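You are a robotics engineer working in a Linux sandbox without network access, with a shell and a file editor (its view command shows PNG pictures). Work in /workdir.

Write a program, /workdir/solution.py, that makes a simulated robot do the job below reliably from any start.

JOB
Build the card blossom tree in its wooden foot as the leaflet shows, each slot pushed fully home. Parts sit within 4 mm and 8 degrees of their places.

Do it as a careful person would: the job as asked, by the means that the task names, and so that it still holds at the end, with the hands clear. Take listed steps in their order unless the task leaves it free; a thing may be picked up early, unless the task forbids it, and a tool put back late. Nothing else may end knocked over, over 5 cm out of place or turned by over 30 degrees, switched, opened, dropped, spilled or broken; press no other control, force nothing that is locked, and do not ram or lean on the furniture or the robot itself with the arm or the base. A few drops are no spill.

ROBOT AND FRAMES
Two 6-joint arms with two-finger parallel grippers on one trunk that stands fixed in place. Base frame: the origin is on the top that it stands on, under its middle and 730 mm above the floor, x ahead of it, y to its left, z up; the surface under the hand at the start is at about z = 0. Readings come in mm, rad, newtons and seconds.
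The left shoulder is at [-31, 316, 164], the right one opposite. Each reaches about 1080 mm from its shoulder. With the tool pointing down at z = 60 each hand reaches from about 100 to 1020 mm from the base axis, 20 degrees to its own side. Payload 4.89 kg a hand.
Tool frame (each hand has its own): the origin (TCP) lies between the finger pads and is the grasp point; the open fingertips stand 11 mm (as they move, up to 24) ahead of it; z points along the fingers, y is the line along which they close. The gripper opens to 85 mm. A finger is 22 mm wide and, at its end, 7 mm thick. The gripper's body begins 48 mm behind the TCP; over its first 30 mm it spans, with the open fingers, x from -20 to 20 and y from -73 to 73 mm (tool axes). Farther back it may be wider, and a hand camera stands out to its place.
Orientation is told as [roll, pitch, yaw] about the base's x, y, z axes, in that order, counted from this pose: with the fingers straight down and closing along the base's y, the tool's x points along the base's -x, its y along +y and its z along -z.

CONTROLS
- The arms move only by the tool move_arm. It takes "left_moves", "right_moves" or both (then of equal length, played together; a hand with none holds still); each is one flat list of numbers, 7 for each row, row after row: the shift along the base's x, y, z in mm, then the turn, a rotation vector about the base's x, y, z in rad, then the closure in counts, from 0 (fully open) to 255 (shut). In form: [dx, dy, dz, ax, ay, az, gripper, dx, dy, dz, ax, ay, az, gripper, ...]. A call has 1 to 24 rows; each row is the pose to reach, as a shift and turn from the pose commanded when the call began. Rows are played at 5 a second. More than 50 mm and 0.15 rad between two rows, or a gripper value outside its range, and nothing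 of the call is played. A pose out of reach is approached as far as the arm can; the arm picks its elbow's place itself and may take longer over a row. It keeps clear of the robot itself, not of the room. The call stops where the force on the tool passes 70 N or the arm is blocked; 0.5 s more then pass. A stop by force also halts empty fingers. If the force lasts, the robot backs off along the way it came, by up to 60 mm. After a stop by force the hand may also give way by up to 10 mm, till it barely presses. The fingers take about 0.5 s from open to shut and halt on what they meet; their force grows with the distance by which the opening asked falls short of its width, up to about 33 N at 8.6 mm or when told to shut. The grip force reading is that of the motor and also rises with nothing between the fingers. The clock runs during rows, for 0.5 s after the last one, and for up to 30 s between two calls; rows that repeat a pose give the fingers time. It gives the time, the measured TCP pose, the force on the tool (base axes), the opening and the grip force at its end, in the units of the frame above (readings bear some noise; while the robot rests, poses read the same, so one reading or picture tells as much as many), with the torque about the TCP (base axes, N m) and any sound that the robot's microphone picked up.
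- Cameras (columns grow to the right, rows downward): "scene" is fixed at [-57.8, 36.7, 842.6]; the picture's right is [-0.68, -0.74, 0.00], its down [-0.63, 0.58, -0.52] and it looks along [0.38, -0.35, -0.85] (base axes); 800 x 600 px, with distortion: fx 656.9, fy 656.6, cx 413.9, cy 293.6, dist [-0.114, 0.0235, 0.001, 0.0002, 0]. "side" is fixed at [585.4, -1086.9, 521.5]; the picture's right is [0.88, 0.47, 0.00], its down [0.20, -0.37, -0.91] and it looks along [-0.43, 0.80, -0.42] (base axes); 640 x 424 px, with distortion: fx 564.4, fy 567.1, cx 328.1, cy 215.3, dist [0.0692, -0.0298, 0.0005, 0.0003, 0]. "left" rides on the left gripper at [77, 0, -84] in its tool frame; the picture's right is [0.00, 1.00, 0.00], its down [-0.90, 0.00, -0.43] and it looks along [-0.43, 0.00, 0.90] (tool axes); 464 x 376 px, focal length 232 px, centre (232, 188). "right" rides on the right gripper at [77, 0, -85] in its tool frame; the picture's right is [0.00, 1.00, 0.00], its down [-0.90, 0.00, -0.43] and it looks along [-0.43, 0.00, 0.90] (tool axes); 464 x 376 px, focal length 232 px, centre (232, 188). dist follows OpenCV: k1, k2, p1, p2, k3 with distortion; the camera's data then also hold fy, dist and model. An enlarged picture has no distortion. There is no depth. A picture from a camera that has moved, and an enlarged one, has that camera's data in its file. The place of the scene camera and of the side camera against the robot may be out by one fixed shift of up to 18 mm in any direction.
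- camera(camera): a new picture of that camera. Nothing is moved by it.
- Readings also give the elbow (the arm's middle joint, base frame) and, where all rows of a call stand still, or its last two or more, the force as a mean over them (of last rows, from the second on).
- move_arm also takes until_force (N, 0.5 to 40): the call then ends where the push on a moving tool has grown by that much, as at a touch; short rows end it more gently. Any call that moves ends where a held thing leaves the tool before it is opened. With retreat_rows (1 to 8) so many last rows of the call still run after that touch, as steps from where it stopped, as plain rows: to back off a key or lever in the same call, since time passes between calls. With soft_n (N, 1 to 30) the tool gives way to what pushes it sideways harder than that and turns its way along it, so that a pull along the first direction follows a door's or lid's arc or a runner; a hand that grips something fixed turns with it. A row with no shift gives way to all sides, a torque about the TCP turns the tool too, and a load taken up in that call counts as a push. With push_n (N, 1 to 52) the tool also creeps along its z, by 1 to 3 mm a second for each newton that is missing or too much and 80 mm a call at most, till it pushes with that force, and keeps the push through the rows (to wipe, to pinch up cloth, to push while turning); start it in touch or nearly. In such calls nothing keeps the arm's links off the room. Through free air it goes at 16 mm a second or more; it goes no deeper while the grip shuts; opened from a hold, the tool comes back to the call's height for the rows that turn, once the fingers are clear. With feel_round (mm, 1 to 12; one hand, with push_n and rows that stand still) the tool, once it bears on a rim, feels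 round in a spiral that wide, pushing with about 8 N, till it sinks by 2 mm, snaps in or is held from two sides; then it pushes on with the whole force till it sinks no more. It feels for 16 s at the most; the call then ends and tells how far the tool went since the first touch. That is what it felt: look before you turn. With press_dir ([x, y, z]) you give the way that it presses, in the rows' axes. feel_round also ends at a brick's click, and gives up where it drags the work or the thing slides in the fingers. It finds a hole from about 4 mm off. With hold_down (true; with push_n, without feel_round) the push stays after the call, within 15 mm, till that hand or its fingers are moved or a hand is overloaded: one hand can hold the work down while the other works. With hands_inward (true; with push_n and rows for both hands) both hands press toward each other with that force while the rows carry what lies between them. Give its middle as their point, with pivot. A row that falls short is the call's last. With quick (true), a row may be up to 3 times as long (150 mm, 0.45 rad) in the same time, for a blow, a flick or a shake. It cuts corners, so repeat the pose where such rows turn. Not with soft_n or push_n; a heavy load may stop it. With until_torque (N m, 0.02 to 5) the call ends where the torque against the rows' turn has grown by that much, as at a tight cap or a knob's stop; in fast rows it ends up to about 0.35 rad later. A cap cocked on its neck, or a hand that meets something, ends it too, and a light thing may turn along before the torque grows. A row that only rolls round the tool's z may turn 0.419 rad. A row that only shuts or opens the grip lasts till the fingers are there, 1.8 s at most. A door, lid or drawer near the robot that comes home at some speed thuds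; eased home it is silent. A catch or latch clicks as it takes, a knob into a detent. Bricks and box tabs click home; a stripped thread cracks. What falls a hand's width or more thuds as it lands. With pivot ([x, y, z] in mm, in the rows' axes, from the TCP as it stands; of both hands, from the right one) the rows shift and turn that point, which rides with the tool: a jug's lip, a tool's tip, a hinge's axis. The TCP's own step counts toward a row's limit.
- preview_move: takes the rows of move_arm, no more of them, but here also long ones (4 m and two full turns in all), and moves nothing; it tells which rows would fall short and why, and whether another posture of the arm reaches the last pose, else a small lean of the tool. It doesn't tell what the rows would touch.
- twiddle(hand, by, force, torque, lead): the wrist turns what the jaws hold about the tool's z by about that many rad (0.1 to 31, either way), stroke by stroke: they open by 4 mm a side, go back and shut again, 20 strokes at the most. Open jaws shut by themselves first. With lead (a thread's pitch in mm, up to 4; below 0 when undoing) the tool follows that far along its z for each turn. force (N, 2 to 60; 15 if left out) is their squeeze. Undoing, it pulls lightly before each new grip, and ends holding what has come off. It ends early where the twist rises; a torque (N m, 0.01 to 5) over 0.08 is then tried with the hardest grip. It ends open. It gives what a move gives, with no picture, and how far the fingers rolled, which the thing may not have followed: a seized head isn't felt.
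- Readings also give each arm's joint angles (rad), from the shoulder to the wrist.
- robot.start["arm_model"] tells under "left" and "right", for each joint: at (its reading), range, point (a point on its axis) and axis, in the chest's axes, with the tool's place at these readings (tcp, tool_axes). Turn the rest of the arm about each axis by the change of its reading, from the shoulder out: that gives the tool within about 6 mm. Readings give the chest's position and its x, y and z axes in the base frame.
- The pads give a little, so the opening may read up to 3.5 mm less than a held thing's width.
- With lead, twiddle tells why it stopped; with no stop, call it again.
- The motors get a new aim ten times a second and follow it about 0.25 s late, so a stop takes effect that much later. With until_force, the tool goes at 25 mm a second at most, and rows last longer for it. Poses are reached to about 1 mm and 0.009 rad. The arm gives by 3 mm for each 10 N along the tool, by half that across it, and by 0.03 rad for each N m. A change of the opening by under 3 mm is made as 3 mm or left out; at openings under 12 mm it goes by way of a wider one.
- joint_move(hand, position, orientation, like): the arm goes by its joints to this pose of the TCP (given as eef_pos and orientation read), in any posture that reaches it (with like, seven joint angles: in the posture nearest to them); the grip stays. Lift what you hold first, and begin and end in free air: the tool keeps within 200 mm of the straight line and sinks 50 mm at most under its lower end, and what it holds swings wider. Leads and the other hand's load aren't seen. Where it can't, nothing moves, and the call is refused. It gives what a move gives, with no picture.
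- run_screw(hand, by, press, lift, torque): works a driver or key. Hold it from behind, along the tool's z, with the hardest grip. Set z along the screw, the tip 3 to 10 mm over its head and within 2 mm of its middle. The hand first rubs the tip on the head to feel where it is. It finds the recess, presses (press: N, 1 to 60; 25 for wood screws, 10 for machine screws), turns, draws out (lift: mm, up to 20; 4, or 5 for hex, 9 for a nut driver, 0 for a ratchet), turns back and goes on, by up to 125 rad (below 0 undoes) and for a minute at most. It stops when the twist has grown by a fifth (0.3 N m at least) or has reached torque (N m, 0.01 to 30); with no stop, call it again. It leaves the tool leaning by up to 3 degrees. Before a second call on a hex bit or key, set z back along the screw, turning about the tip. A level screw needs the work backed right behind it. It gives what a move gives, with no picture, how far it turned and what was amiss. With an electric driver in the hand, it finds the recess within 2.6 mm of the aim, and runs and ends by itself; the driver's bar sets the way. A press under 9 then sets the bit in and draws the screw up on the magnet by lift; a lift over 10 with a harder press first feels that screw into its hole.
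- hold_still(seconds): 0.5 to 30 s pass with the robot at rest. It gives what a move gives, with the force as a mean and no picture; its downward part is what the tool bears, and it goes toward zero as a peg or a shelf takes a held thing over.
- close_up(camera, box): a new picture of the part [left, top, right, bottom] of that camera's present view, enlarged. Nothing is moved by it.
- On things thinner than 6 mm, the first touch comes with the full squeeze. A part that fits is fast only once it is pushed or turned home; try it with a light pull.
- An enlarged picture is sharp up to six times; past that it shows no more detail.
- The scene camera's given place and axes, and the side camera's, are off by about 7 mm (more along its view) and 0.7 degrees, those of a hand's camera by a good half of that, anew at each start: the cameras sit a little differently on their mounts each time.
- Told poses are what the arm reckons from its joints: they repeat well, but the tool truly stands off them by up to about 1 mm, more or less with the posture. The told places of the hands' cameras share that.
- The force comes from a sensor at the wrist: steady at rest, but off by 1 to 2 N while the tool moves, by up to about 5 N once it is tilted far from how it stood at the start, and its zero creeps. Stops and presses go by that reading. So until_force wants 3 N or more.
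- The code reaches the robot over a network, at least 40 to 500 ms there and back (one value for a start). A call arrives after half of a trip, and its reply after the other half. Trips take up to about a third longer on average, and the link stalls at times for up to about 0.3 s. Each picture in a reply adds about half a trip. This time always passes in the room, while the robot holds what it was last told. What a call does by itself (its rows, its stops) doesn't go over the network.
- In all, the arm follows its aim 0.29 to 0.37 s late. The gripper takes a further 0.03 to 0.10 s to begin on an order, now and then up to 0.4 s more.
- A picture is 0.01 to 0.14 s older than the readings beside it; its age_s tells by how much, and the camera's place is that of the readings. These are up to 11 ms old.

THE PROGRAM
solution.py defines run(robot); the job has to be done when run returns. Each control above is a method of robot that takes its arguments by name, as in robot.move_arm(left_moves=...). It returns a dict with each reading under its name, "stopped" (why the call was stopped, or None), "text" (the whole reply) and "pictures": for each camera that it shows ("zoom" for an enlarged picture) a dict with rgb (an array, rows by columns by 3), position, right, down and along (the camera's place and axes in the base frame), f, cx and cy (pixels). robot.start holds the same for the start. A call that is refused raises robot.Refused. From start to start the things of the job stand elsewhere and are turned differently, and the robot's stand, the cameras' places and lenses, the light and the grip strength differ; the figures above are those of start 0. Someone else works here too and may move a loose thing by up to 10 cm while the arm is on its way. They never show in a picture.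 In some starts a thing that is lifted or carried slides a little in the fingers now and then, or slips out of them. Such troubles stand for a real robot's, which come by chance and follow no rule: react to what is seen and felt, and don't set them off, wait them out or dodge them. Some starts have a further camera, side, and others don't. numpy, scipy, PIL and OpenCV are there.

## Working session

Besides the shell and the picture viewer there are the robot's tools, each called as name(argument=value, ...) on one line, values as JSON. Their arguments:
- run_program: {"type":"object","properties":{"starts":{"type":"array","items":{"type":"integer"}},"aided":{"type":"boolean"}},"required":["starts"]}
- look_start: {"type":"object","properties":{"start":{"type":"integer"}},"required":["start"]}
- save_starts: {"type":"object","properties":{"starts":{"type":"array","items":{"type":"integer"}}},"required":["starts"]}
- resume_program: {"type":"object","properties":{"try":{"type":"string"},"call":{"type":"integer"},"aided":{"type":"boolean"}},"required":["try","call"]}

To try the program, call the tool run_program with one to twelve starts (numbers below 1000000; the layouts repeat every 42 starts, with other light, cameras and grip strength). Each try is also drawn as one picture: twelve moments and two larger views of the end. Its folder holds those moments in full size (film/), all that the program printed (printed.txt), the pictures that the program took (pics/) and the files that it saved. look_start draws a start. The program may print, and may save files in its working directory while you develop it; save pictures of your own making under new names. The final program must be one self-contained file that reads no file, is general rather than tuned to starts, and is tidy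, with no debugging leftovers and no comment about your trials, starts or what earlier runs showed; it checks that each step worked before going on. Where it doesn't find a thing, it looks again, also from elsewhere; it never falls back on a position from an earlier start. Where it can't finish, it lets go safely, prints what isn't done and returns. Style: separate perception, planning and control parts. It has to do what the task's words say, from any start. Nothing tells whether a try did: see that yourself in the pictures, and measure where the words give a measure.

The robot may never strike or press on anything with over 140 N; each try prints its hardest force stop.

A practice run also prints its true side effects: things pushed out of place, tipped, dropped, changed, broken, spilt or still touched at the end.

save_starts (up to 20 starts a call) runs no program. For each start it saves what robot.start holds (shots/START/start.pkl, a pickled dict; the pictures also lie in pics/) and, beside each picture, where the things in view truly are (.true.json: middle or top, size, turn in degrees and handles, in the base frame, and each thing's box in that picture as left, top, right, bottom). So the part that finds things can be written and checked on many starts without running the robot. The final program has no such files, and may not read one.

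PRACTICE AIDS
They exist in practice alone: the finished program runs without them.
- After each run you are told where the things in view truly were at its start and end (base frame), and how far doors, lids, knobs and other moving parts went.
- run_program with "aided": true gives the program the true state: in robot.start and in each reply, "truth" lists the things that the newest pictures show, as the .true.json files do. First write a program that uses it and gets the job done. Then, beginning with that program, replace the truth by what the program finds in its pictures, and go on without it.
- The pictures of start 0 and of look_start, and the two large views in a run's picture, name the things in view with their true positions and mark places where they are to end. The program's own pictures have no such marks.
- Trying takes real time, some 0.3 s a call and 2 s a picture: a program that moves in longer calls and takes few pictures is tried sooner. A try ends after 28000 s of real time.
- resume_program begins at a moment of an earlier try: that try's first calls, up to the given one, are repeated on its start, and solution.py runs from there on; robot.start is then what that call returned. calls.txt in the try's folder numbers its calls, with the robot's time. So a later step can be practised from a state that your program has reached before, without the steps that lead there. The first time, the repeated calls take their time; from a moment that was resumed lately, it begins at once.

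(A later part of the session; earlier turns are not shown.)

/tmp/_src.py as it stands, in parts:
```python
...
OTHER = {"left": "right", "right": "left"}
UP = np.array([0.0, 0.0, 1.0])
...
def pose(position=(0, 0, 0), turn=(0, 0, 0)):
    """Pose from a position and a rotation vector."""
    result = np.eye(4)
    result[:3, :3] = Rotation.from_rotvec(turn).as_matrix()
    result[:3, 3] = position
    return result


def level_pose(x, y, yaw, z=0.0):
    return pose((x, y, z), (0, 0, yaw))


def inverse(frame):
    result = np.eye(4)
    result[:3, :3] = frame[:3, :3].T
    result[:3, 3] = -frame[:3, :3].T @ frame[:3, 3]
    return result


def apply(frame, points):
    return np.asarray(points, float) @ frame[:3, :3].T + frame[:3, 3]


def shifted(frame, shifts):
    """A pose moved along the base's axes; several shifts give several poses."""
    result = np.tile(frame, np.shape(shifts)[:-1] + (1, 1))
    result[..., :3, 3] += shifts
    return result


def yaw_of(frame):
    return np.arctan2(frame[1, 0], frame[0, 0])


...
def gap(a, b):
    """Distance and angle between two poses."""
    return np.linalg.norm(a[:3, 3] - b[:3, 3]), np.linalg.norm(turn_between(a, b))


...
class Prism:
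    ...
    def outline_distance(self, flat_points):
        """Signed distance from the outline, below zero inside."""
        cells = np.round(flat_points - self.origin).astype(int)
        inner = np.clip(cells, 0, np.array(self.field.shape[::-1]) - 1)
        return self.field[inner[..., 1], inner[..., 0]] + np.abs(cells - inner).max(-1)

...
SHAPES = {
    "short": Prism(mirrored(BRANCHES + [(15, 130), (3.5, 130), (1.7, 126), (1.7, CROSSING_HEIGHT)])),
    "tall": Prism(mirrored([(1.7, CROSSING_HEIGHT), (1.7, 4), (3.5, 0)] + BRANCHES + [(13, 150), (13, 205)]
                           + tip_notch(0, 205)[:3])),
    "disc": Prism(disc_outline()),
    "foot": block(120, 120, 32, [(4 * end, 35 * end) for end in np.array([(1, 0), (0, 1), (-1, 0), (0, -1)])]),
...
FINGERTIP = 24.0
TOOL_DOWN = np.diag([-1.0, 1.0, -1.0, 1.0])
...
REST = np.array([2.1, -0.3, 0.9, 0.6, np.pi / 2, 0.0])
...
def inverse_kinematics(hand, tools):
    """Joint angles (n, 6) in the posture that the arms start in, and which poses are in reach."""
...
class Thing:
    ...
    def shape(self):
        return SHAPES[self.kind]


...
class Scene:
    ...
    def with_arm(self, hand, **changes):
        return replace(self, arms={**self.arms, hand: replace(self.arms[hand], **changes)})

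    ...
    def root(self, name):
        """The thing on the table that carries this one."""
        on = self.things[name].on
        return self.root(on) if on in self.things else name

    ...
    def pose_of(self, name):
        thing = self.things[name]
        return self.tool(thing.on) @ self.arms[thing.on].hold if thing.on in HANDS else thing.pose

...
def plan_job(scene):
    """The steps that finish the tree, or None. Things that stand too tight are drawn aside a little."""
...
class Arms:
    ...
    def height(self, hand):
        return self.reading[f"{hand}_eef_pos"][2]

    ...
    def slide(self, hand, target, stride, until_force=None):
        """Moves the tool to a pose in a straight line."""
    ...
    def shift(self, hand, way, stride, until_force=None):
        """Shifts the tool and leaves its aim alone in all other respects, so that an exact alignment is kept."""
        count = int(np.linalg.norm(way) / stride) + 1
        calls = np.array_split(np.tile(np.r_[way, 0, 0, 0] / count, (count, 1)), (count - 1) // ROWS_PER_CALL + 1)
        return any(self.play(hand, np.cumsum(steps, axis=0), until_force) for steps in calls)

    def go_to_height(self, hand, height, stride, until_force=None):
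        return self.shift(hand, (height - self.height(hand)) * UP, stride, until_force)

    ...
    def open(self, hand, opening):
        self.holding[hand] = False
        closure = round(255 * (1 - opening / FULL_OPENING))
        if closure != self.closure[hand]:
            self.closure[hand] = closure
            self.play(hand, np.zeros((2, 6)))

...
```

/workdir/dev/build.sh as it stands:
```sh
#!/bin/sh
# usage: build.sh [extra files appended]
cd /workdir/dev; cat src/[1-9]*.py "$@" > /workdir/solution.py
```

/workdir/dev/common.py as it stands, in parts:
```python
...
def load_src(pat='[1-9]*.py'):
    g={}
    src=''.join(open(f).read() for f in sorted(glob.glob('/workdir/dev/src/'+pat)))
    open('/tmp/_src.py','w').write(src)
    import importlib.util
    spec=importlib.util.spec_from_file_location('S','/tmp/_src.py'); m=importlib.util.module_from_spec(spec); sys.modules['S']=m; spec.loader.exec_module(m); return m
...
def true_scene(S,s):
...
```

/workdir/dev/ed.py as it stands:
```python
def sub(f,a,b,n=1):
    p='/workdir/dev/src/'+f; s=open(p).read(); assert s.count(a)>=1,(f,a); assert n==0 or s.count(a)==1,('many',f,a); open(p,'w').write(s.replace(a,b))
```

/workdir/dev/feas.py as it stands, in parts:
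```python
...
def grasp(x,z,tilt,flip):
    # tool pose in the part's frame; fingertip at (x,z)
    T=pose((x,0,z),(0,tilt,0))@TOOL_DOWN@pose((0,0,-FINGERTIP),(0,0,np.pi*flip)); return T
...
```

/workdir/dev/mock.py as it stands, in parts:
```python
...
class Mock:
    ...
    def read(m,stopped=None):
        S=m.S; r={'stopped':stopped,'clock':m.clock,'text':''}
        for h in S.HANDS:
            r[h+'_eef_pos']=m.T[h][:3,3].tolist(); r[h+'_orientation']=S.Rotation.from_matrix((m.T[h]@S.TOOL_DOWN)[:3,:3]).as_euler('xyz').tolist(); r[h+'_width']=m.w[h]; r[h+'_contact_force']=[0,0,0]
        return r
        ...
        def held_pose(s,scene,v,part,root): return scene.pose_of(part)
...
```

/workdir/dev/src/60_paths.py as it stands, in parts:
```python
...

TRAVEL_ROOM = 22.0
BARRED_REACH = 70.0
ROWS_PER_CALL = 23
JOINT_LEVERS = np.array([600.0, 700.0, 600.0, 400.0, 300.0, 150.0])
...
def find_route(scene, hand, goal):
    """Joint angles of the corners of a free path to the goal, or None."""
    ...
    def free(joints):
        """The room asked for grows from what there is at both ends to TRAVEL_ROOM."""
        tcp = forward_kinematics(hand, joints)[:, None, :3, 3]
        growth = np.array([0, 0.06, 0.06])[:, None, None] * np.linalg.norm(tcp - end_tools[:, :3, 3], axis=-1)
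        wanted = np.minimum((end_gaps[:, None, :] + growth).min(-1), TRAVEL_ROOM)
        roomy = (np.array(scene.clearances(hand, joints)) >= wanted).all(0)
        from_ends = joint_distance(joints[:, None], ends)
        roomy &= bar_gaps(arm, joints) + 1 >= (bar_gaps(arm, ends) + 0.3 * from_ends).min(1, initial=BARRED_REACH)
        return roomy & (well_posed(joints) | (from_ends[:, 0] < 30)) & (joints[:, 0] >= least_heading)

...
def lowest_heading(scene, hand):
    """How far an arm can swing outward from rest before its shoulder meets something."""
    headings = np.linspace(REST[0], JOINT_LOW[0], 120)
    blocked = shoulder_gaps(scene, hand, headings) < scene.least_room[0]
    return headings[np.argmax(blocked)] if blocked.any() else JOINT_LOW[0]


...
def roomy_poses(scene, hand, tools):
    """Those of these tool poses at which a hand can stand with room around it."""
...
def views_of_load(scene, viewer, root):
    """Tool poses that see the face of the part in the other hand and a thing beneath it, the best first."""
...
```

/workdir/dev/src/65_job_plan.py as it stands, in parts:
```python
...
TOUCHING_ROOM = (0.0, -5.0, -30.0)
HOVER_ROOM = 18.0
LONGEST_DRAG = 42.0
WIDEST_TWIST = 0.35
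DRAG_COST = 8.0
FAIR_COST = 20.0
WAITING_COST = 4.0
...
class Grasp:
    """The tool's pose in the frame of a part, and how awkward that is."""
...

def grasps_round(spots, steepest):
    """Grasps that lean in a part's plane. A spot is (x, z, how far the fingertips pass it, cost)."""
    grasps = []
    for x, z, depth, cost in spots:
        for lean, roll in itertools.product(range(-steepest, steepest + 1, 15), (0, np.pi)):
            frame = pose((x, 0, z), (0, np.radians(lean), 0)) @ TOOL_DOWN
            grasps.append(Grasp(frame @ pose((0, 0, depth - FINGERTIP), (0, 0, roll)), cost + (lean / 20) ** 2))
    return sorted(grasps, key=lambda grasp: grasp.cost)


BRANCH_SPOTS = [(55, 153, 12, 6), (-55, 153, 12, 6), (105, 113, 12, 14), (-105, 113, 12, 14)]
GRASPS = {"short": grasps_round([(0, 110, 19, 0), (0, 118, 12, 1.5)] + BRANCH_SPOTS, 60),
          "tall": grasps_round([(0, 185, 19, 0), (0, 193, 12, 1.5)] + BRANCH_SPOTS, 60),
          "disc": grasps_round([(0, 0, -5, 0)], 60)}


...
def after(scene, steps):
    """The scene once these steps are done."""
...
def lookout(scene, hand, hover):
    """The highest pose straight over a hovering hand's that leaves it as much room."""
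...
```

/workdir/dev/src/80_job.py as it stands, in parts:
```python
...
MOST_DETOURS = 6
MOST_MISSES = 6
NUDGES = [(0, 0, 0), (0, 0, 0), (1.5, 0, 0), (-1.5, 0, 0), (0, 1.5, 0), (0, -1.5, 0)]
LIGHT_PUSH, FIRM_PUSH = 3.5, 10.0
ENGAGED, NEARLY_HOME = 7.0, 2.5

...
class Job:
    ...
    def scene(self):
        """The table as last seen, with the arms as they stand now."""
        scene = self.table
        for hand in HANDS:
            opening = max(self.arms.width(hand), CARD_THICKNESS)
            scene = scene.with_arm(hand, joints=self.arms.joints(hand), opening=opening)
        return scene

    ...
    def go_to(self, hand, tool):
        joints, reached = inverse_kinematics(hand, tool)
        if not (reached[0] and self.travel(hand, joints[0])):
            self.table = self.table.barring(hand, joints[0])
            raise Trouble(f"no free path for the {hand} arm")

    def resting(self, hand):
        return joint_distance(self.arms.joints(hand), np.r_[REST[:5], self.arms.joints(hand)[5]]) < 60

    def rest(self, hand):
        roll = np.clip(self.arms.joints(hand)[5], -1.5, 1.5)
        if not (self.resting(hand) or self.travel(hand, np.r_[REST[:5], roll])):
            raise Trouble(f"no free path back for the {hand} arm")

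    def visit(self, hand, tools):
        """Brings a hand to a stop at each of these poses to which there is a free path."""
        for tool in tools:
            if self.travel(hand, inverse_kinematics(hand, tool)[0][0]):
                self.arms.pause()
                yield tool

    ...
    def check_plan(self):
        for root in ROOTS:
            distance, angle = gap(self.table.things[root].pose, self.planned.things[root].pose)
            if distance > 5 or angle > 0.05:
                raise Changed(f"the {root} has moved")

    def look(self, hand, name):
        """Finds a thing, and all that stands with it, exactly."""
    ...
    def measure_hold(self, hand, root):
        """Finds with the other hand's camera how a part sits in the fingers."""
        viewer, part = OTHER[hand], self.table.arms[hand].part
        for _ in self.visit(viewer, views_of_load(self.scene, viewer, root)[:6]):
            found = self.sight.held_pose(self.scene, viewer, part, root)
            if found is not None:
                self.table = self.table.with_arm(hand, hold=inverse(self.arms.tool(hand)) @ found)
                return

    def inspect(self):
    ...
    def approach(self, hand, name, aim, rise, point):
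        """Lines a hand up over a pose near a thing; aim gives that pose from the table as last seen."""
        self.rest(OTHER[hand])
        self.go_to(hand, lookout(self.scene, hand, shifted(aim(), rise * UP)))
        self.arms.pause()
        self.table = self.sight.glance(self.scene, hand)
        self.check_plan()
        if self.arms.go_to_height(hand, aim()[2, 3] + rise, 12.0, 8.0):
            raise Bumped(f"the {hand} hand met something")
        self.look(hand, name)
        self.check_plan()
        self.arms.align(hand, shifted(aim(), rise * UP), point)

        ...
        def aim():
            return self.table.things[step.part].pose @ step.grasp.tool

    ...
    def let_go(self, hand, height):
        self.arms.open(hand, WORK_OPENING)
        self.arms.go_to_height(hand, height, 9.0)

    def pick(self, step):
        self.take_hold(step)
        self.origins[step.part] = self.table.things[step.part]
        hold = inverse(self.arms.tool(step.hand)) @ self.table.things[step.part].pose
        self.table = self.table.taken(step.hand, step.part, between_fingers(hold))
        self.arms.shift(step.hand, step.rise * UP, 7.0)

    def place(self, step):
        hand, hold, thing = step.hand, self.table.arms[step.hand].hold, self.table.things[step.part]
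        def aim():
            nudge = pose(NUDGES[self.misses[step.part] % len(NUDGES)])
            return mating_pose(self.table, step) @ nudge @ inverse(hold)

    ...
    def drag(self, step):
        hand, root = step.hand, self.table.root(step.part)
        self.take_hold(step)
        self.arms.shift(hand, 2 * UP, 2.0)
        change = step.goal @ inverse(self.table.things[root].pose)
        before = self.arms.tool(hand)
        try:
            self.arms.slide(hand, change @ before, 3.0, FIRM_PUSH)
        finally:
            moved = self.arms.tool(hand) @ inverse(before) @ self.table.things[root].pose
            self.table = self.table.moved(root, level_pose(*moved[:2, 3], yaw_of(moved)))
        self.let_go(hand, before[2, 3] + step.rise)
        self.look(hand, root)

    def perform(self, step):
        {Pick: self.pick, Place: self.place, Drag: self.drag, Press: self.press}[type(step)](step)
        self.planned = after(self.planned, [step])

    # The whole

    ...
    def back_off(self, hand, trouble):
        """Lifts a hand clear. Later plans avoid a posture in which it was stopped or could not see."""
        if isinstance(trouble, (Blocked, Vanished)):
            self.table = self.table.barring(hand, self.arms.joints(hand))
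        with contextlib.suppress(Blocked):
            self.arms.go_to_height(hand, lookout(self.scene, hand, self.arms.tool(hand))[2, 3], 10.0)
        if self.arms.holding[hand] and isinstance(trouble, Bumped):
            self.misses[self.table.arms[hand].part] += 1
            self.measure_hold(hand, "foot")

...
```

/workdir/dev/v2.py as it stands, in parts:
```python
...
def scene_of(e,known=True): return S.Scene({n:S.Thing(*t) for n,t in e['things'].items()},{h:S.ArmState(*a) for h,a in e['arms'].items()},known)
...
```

```bash
cd /workdir/dev
python3 - <<'E'
from ed import sub
sub('65_job_plan.py','''def grasps_round(spots, steepest):
    """Grasps that lean in a part's plane. A spot is (x, z, how far the fingertips pass it, cost)."""
    grasps = []
    for x, z, depth, cost in spots:
        for lean, roll in itertools.product(range(-steepest, steepest + 1, 15), (0, np.pi)):
            frame = pose((x, 0, z), (0, np.radians(lean), 0)) @ TOOL_DOWN
            grasps.append(Grasp(frame @ pose((0, 0, depth - FINGERTIP), (0, 0, roll)), cost + (lean / 20) ** 2))
    return sorted(grasps, key=lambda grasp: grasp.cost)


BRANCH_SPOTS = [(55, 153, 12, 6), (-55, 153, 12, 6), (105, 113, 12, 14), (-105, 113, 12, 14)]
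GRASPS = {"short": grasps_round([(0, 110, 19, 0), (0, 118, 12, 1.5)] + BRANCH_SPOTS, 60),
          "tall": grasps_round([(0, 185, 19, 0), (0, 193, 12, 1.5)] + BRANCH_SPOTS, 60),
          "disc": grasps_round([(0, 0, -5, 0)], 60)}
''','''def shallowness(shape, tool):
    """By how much a grasp falls short of the depth at which a part that slides down stays between the pads."""
    pad = apply(tool, list(itertools.product(np.linspace(-11, 11, 7), [0], np.linspace(-12, FINGERTIP, 10))))
    slid = pad[:, ::2] + np.outer(np.arange(SECURE_DEPTH), (0, 1))[:, None]
    return np.logical_or.accumulate((shape.outline_distance(slid) > 0).all(1)).sum()


def grasps_round(kind, spots):
    """Grasps that lean in a part's plane, the handiest first.

    A spot is (x, z, how far beside it the fingers pass, how far beyond it they reach, cost); its mirror image is one too.
    """
    grasps = []
    for x, z, aside, depth, cost in sorted(set(spots) | {(-x, z, -aside, *rest) for x, z, aside, *rest in spots}):
        for lean, roll in itertools.product(range(-60, 61, 15), (0, np.pi)):
            tool = pose((x, 0, z), (0, np.radians(lean), 0)) @ pose((aside, 0, FINGERTIP - depth), (0, 0, roll)) @ TOOL_DOWN
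            grasps.append(Grasp(tool, cost + (lean / 20) ** 2 + 0.45 * shallowness(SHAPES[kind], tool)))
    return sorted(grasps, key=lambda grasp: grasp.cost)


BRANCH_SPOTS = [(55, 149, 0, 16, 6), (105, 109, 0, 16, 14)]
GRASPS = {"short": grasps_round("short", [(0, 110, 0, 19, 0), (0, 118, 0, 12, 0)] + BRANCH_SPOTS),
          "tall": grasps_round("tall", [(0, 185, 0, 19, 0), (0, 193, 0, 12, 0)] + BRANCH_SPOTS),
          "disc": grasps_round("disc", [(6.5, 4, 11, 11, 0), (0, 0, 0, -5, 0)])}
''')
sub('65_job_plan.py','FAIR_COST = 20.0','FAIR_COST = 34.0')
sub('65_job_plan.py','HOVER_ROOM = 18.0\n','HOVER_ROOM = 18.0\nSECURE_DEPTH = 32\n')
sub('60_paths.py','TRAVEL_ROOM = 22.0\n','TRAVEL_ROOM = 22.0\nLOAD_ROOM = 40.0\n')
sub('60_paths.py','''        """The room asked for grows from what there is at both ends to TRAVEL_ROOM."""''','''        """The room asked for grows from what there is at both ends; a load gets more, as it may have slid."""''')
sub('60_paths.py','''.min(-1), TRAVEL_ROOM)
''','''.min(-1), [[TRAVEL_ROOM], [TRAVEL_ROOM], [LOAD_ROOM]])
''')
sub('80_job.py','''        self.arms.shift(step.hand, step.rise * UP, 7.0)
''','''        self.arms.shift(step.hand, step.rise * UP, 7.0)
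        self.rise(step.hand)
''')
sub('80_job.py','''            self.arms.go_to_height(hand, lookout(self.scene, hand, self.arms.tool(hand))[2, 3], 10.0)
''','''            self.rise(hand)
''')
sub('80_job.py','''    def resting(self, hand):''','''    def rise(self, hand):
        self.arms.go_to_height(hand, lookout(self.scene, hand, self.arms.tool(hand))[2, 3], 10.0)

    def resting(self, hand):''')
sub('80_job.py','''        self.go_to(hand, lookout(self.scene, hand, shifted(aim(), rise * UP)))
''','''        hover = shifted(aim(), rise * UP)
        close_by = gap(self.arms.tool(hand), hover)[0] < 40
        self.go_to(hand, hover if close_by else lookout(self.scene, hand, hover))
''')
sub('80_job.py','''        self.arms.shift(hand, 2 * UP, 2.0)
        change = step.goal @ inverse(self.table.things[root].pose)
        before = self.arms.tool(hand)
        try:
            self.arms.slide(hand, change @ before, 3.0, FIRM_PUSH)
        finally:
            moved = self.arms.tool(hand) @ inverse(before) @ self.table.things[root].pose
            self.table = self.table.moved(root, level_pose(*moved[:2, 3], yaw_of(moved)))
        self.let_go(hand, before[2, 3] + step.rise)
        self.look(hand, root)
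''','''        hover = self.arms.height(hand) + step.rise
        self.arms.shift(hand, DRAG_LIFT * UP, 2.0)
        hold = inverse(self.arms.tool(hand)) @ self.table.things[root].pose
        for _ in range(MOST_PULLS):
            change = step.goal @ inverse(self.table.things[root].pose)
            self.arms.slide(hand, change @ self.arms.tool(hand), 3.0, FIRM_PUSH)
            moved = self.arms.tool(hand) @ hold
            self.table = self.table.moved(root, level_pose(*moved[:2, 3], yaw_of(moved)))
            distance, angle = gap(self.table.things[root].pose, step.goal)
            if distance < 1.5 and angle < 0.02:
                break
        self.let_go(hand, hover)
        self.look(hand, root)
''')
sub('80_job.py','''        self.planned = after(self.planned, [step])
''','''        self.planned = after(self.planned, [step])
        self.check_plan()
''')
sub('80_job.py','MOST_MISSES = 6\n','MOST_MISSES = 6\nMOST_PULLS = 8\nDRAG_LIFT = 2.0\n')
E
./py <<'E'
for k in S.GRASPS:
    G=S.GRASPS[k]; print(k,len(G))
for g in S.GRASPS['disc'][::2]:
    tip=S.apply(g.tool,(0,0,24)); print(tip[::2].round(1),round(np.degrees(np.arctan2(-g.tool[0,2],-g.tool[2,2]))),round(g.cost,1),S.shallowness(S.SHAPES['disc'],g.tool),end=' | ')
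print()
L=log('030_start161'); e=[e for e in L if e['n']<=237][-1]; sc=scene_of(e); print(e['n'],e['by'][:3],sc.tool('left')[:3].round(2),sc.arms['right'].joints)
print('views',len(S.views_of_load(sc,'right','foot')),'lowest heading',S.lowest_heading(sc,'right'))
E
```

```text
short 108
tall 108
disc 54
[-17.5  -7. ] 0 0.0 0 | [17.5 -7. ] 0 0.0 0 | [-14.3  -9.5] -15 0.6 0 | [-20.   -3.8] 15 0.6 0 | [20.  -3.8] -15 0.6 0 | [14.3 -9.5] 15 0.6 0 | [-10.5 -11. ] -30 2.2 0 | [ 10.5 -11. ] 30 2.2 0 | [-21.5  -0. ] 30 3.6 3 | [21.5 -0. ] -30 3.6 3 | [0. 5.] 0 5.0 11 | [ -6.5 -11.6] -45 5.1 0 | [-1.3  4.8] -15 5.1 10 | [1.3 4.8] 15 5.1 10 | [  6.5 -11.6] 45 5.1 0 | [-2.5  4.3] -30 5.8 8 | [2.5 4.3] 30 5.8 8 | [-3.5  3.5] -45 6.9 4 | [3.5 3.5] 45 6.9 4 | [22.1  4. ] -45 7.8 6 | [-22.1   4. ] 45 8.2 7 | [ -2.5 -11. ] -60 9.0 0 | [  2.5 -11. ] 60 9.0 0 | [-4.3  2.5] -60 9.4 1 | [4.3 2.5] 60 9.4 1 | [-21.5   8. ] 60 13.5 10 | [21.5  8. ] -60 13.5 10 | 
237 ['picture_of', 'look', 'look'] [[  -0.86    0.09    0.5   160.7 ]
 [   0.07    1.     -0.04 -253.2 ]
 [  -0.5    -0.     -0.87  355.4 ]] [ 2.1  -0.3   0.9   0.61  1.57 -1.32]
views 0 lowest heading -0.5050420168067227
```

```bash
cd /workdir/dev && grep -n "showing\|def measure_hold" src/*.py; python3 - <<'E'
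from ed import sub
s=open('/workdir/dev/src/60_paths.py').read()
if 'def showing_poses' not in s:
    s=s.rstrip('\n')+'''


def showing_poses(scene, hand, root):
    """Roomy tool poses, high over a thing, at which the other hand can see the part that this one holds."""
    arm = scene.arms[hand]
    x, y = scene.things[root].pose[:2, 3]
    turns = yaw_of(scene.pose_of(arm.part)) + np.array([0, 1, -1, 2, -2]) * np.pi / 4
    places = itertools.product(turns, (300, 380), (0, 130, -130), (0, 100))
    tools = [level_pose(x + ahead, y + aside, yaw, z) @ inverse(arm.hold) for yaw, z, aside, ahead in places]
    for tool in roomy_poses(scene, hand, tools)[::2]:
        if views_of_load(scene.with_arm(hand, joints=inverse_kinematics(hand, tool)[0][0]), OTHER[hand], root):
            yield tool
'''
    open('/workdir/dev/src/60_paths.py','w').write(s)
    sub('80_job.py','''        """Finds with the other hand's camera how a part sits in the fingers."""
        viewer, part = OTHER[hand], self.table.arms[hand].part
        for _ in self.visit(viewer, views_of_load(self.scene, viewer, root)[:6]):
            found = self.sight.held_pose(self.scene, viewer, part, root)
            if found is not None:
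                self.table = self.table.with_arm(hand, hold=inverse(self.arms.tool(hand)) @ found)
                return
''','''        """Finds with the other hand's camera how a part sits in the fingers: where it is, or else held up to it."""
        viewer, part = OTHER[hand], self.table.arms[hand].part
        elsewhere = self.visit(hand, itertools.islice(showing_poses(self.scene, hand, root), 3))
        for _ in itertools.chain([self.arms.tool(hand)], elsewhere):
            for _ in self.visit(viewer, views_of_load(self.scene, viewer, root)[:4]):
                found = self.sight.held_pose(self.scene, viewer, part, root)
                if found is not None:
                    self.table = self.table.with_arm(hand, hold=inverse(self.arms.tool(hand)) @ found)
                    return
            self.rest(viewer)
''')
E
./py <<'E'
L=log('030_start161'); e=[e for e in L if e['n']<=237][-1]; sc=scene_of(e)
t=time.time()
for T in S.itertools.islice(S.showing_poses(sc,'left','foot'),3):
    q=S.inverse_kinematics('left',T)[0][0]; s2=sc.with_arm('left',joints=q); V=S.views_of_load(s2,'right','foot')
    print(s2.pose_of('tall')[:3,3],len(V),S.find_route(sc,'left',q) is not None,[S.find_route(s2,'right',S.inverse_kinematics('right',v)[0][0]) is not None for v in V[:3]],round(time.time()-t,1))
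E
export OMP_NUM_THREADS=1 OPENBLAS_NUM_THREADS=1
(python3 mock.py $(seq 0 2 34) 38 40 > /tmp/m0.txt 2>&1 &) ; timeout 560 python3 mock.py $(seq 1 2 41) > /tmp/m1.txt 2>&1; cat /tmp/m0.txt /tmp/m1.txt | awk '{printf "%s real %s %s %s %s %s %s; ", $1,$7,$8,$9,$10,$11,($15==""?"":$0)}'
```

```text
src/80_job.py:154:    def measure_hold(self, hand, root):
[ 221.88 -128.55  300.  ] 18 True [False, True, True] 6.6
[ 221.88 -128.55  380.  ] 16 True [False, False, True] 31.4
[ 221.88 -128.55  300.  ] 5 True [False, False, False] 45.3
Still running in the background as job /tmp/bash_jobs.1000/6e8ebef33468 (pid 7239).
```

```bash
sleep 45; cat /tmp/m0.txt /tmp/m1.txt | sed 's/calls [0-9]* clock [0-9]* //; s/l1[0-9] r6 i[34]//' | cut -c1-260 | tr '\n' ';'; pgrep -f mock.py
```

```text
0  real 21 [12. 19. 27.]  ;2  real 13 [16. 15. 48.]  ;4  real 13 [34. 18. 45.]  ;6  real 15 [22. 18. 27.]  ;8  real 25 [17. 18. 37.]  ;10  real 9 [18. 16. 36.]  ;12  real 10 [12. 18. 27.]  ;14  real 12 [30. 12. 33.]  ;16  real 11 [ -1. -17.  42.]  ;18  real 12 [27. 11. 42.]  ;20  real 28 [11. 15. 42.]  ;22  real 29 [  6. -10.  31.]  ;24  real 18 [17. 17. 41.]  ;26  real 13 [10. 18. 41.]  ;28  real 10 [14. 19. 46.]  ;30  real 12 [41. 19. 48.]  ;32  real 12 [11. 18. 23.]  ;34  real 11 [25. 19. 47.]  ;38  real 10 [26. 19. 51.]  ;40  real 62 [18. 19. 11.]  ;1  real 13 [18. 18. 27.]  ;3  real 10 [22. 18. 49.]  ;5  real 17 [25. 19. 47.]  ;7  real 10 [22. 18. 42.]  ;9  real 10 [23. 19. 46.]  ;11  real 10 [26. 19. 46.]  ;13  real 10 [24. 19. 51.]  ;15  real 10 [24. 18. 43.]  ;17  real 10 [25. 19. 41.]  ;19  real 12 [23. 19. 46.]  ;21  real 10 [39. 20. 37.]  ;23  real 38 [ 8. 19. 27.]  ;25  real 11 [26. 18. 41.]  ;27  real 15 [20.  4. 51.]  ;29  real 12 [27. 18. 44.]  ;31  real 83 [ 6. 19. 28.]  ;33  real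 19 [31. 18. 37.]  ;35  real 221 [15. 16. 44.]  ;37  real 19 [17. 19. 43.]  ;39  real 11 [20. 18. 51.]  ;
```

```bash
cd /workdir/dev && export OMP_NUM_THREADS=1 OPENBLAS_NUM_THREADS=1 && cat > t_deep.py <<'E'
from common import *
S=load_src('[1-6]*.py'); np=S.np
for s in map(int,sys.argv[1:]):
    sc,d=true_scene(S,s)
    for h in S.HANDS: sc=sc.with_arm(h,joints=S.REST.copy(),opening=17.)
    t=time.time(); steps=S.plan_job(sc); out=''
    if steps is None: out='TIGHT '; steps=S.plan_job(S.replace(sc,least_room=S.TIGHT_ROOM))
    for st in steps:
        if isinstance(st,S.Drag): out+='D'+sc.root(st.part)[0] if sc.things[st.part].on!='stand' or st.goal[1,3]<-480 else 'Df'; out+=' '
        elif isinstance(st,S.Pick): k=sc.things[st.part].kind; out+=(k[0].upper() if k!='disc' else '')+st.hand[0]+(str(S.shallowness(S.SHAPES[k],st.grasp.tool)).strip('0'))+' '
    print(s,round(time.time()-t),out,flush=True)
E
(python3 t_deep.py $(seq 0 2 34) 38 40 > /tmp/d0.txt 2>&1 &) ; timeout 500 python3 t_deep.py $(seq 1 2 33) 37 39 41 35 > /tmp/d1.txt 2>&1; cat /tmp/d0.txt /tmp/d1.txt | tr '\n' ';'
```

```text
0 22 Sr5 Df Tr l r l l l l l l l ;2 10 Tr Sl3 Df l l l l l l l l l ;4 13 Sl3 Df Tl l l l l1 l l l l l ;6 13 Sr3 Df Tr r l l l l l l l l ;8 22 Sr3 Df Tl l l1 l l l l l l l ;10 5 Sr3 Tr l l l l l l l11 l8 l ;12 6 Sl Tr l l l8 l l l l l l ;14 7 Sl3 Tl l l l l l l l l l ;16 7 Sl3 Tr l l l l l l l l l ;18 7 Sl3 Tr l l l l l l l l l ;20 22 Sr Tr l r r l l r r r r3 ;22 17 Sl Tr l l l l1 l l l l l ;24 14 Sl Df Tr l l l l1 l l l l1 l ;26 11 Sr3 Tr l r8 l l1 l r l l r3 ;28 9 Sl3 Tl l1 l l l l l l l l ;30 11 Sl3 Tr l l l l l l l l l ;32 8 Sl3 Tr l l l l l l l l l ;34 7 Sl3 Tl l l l l l l l l l ;38 6 Tr Sl l l l l l l l l l ;40 76 Ds Sl Tr Df l l l l1 l l l l1 l ;1 9 Sl Tr r l l l l l l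 l l ;3 6 Sl3 Tr l l l l l l l l l ;5 17 Sr3 Df Tr l l l l l l l l1 l ;7 7 Sl3 Tr l l l l l l l l l8 ;9 8 Sl3 Tr l l l r8 l l l l l ;11 6 Sl3 Tr l l l l1 l l l l1 l ;13 7 Sl3 Tl l l l l l l l l l ;15 6 Sl3 Tr l l l l l l l1 l11 l ;17 6 Sl3 Tr l l l l l l l l l ;19 7 Tr Sl l l l4 l l l l l l ;21 6 Sl3 Tr l l l l l l l l1 l ;23 32 Sr Df Tr l l l l1 l l l l1 l ;25 6 Sr3 Tr r l l l r l l l l ;27 8 Dr Sl3 Tr l l l l l l l l l ;29 9 Sl3 Tr l l l l l l l l l ;31 77 TIGHT Ds Tl Sr Df l l l l l l l l l ;33 16 Sr3 Df Tr l l l l1 l l l l1 l ;37 16 Sr5 Df Tr l r l l l l l l l ;39 11 Tr Sl l l l l l l l l l ;41 9 Sl3 Tr l l l l l l l l l ;
```

```bash
cd /workdir && dev/build.sh x_log.py
```

```text
(no output)
```

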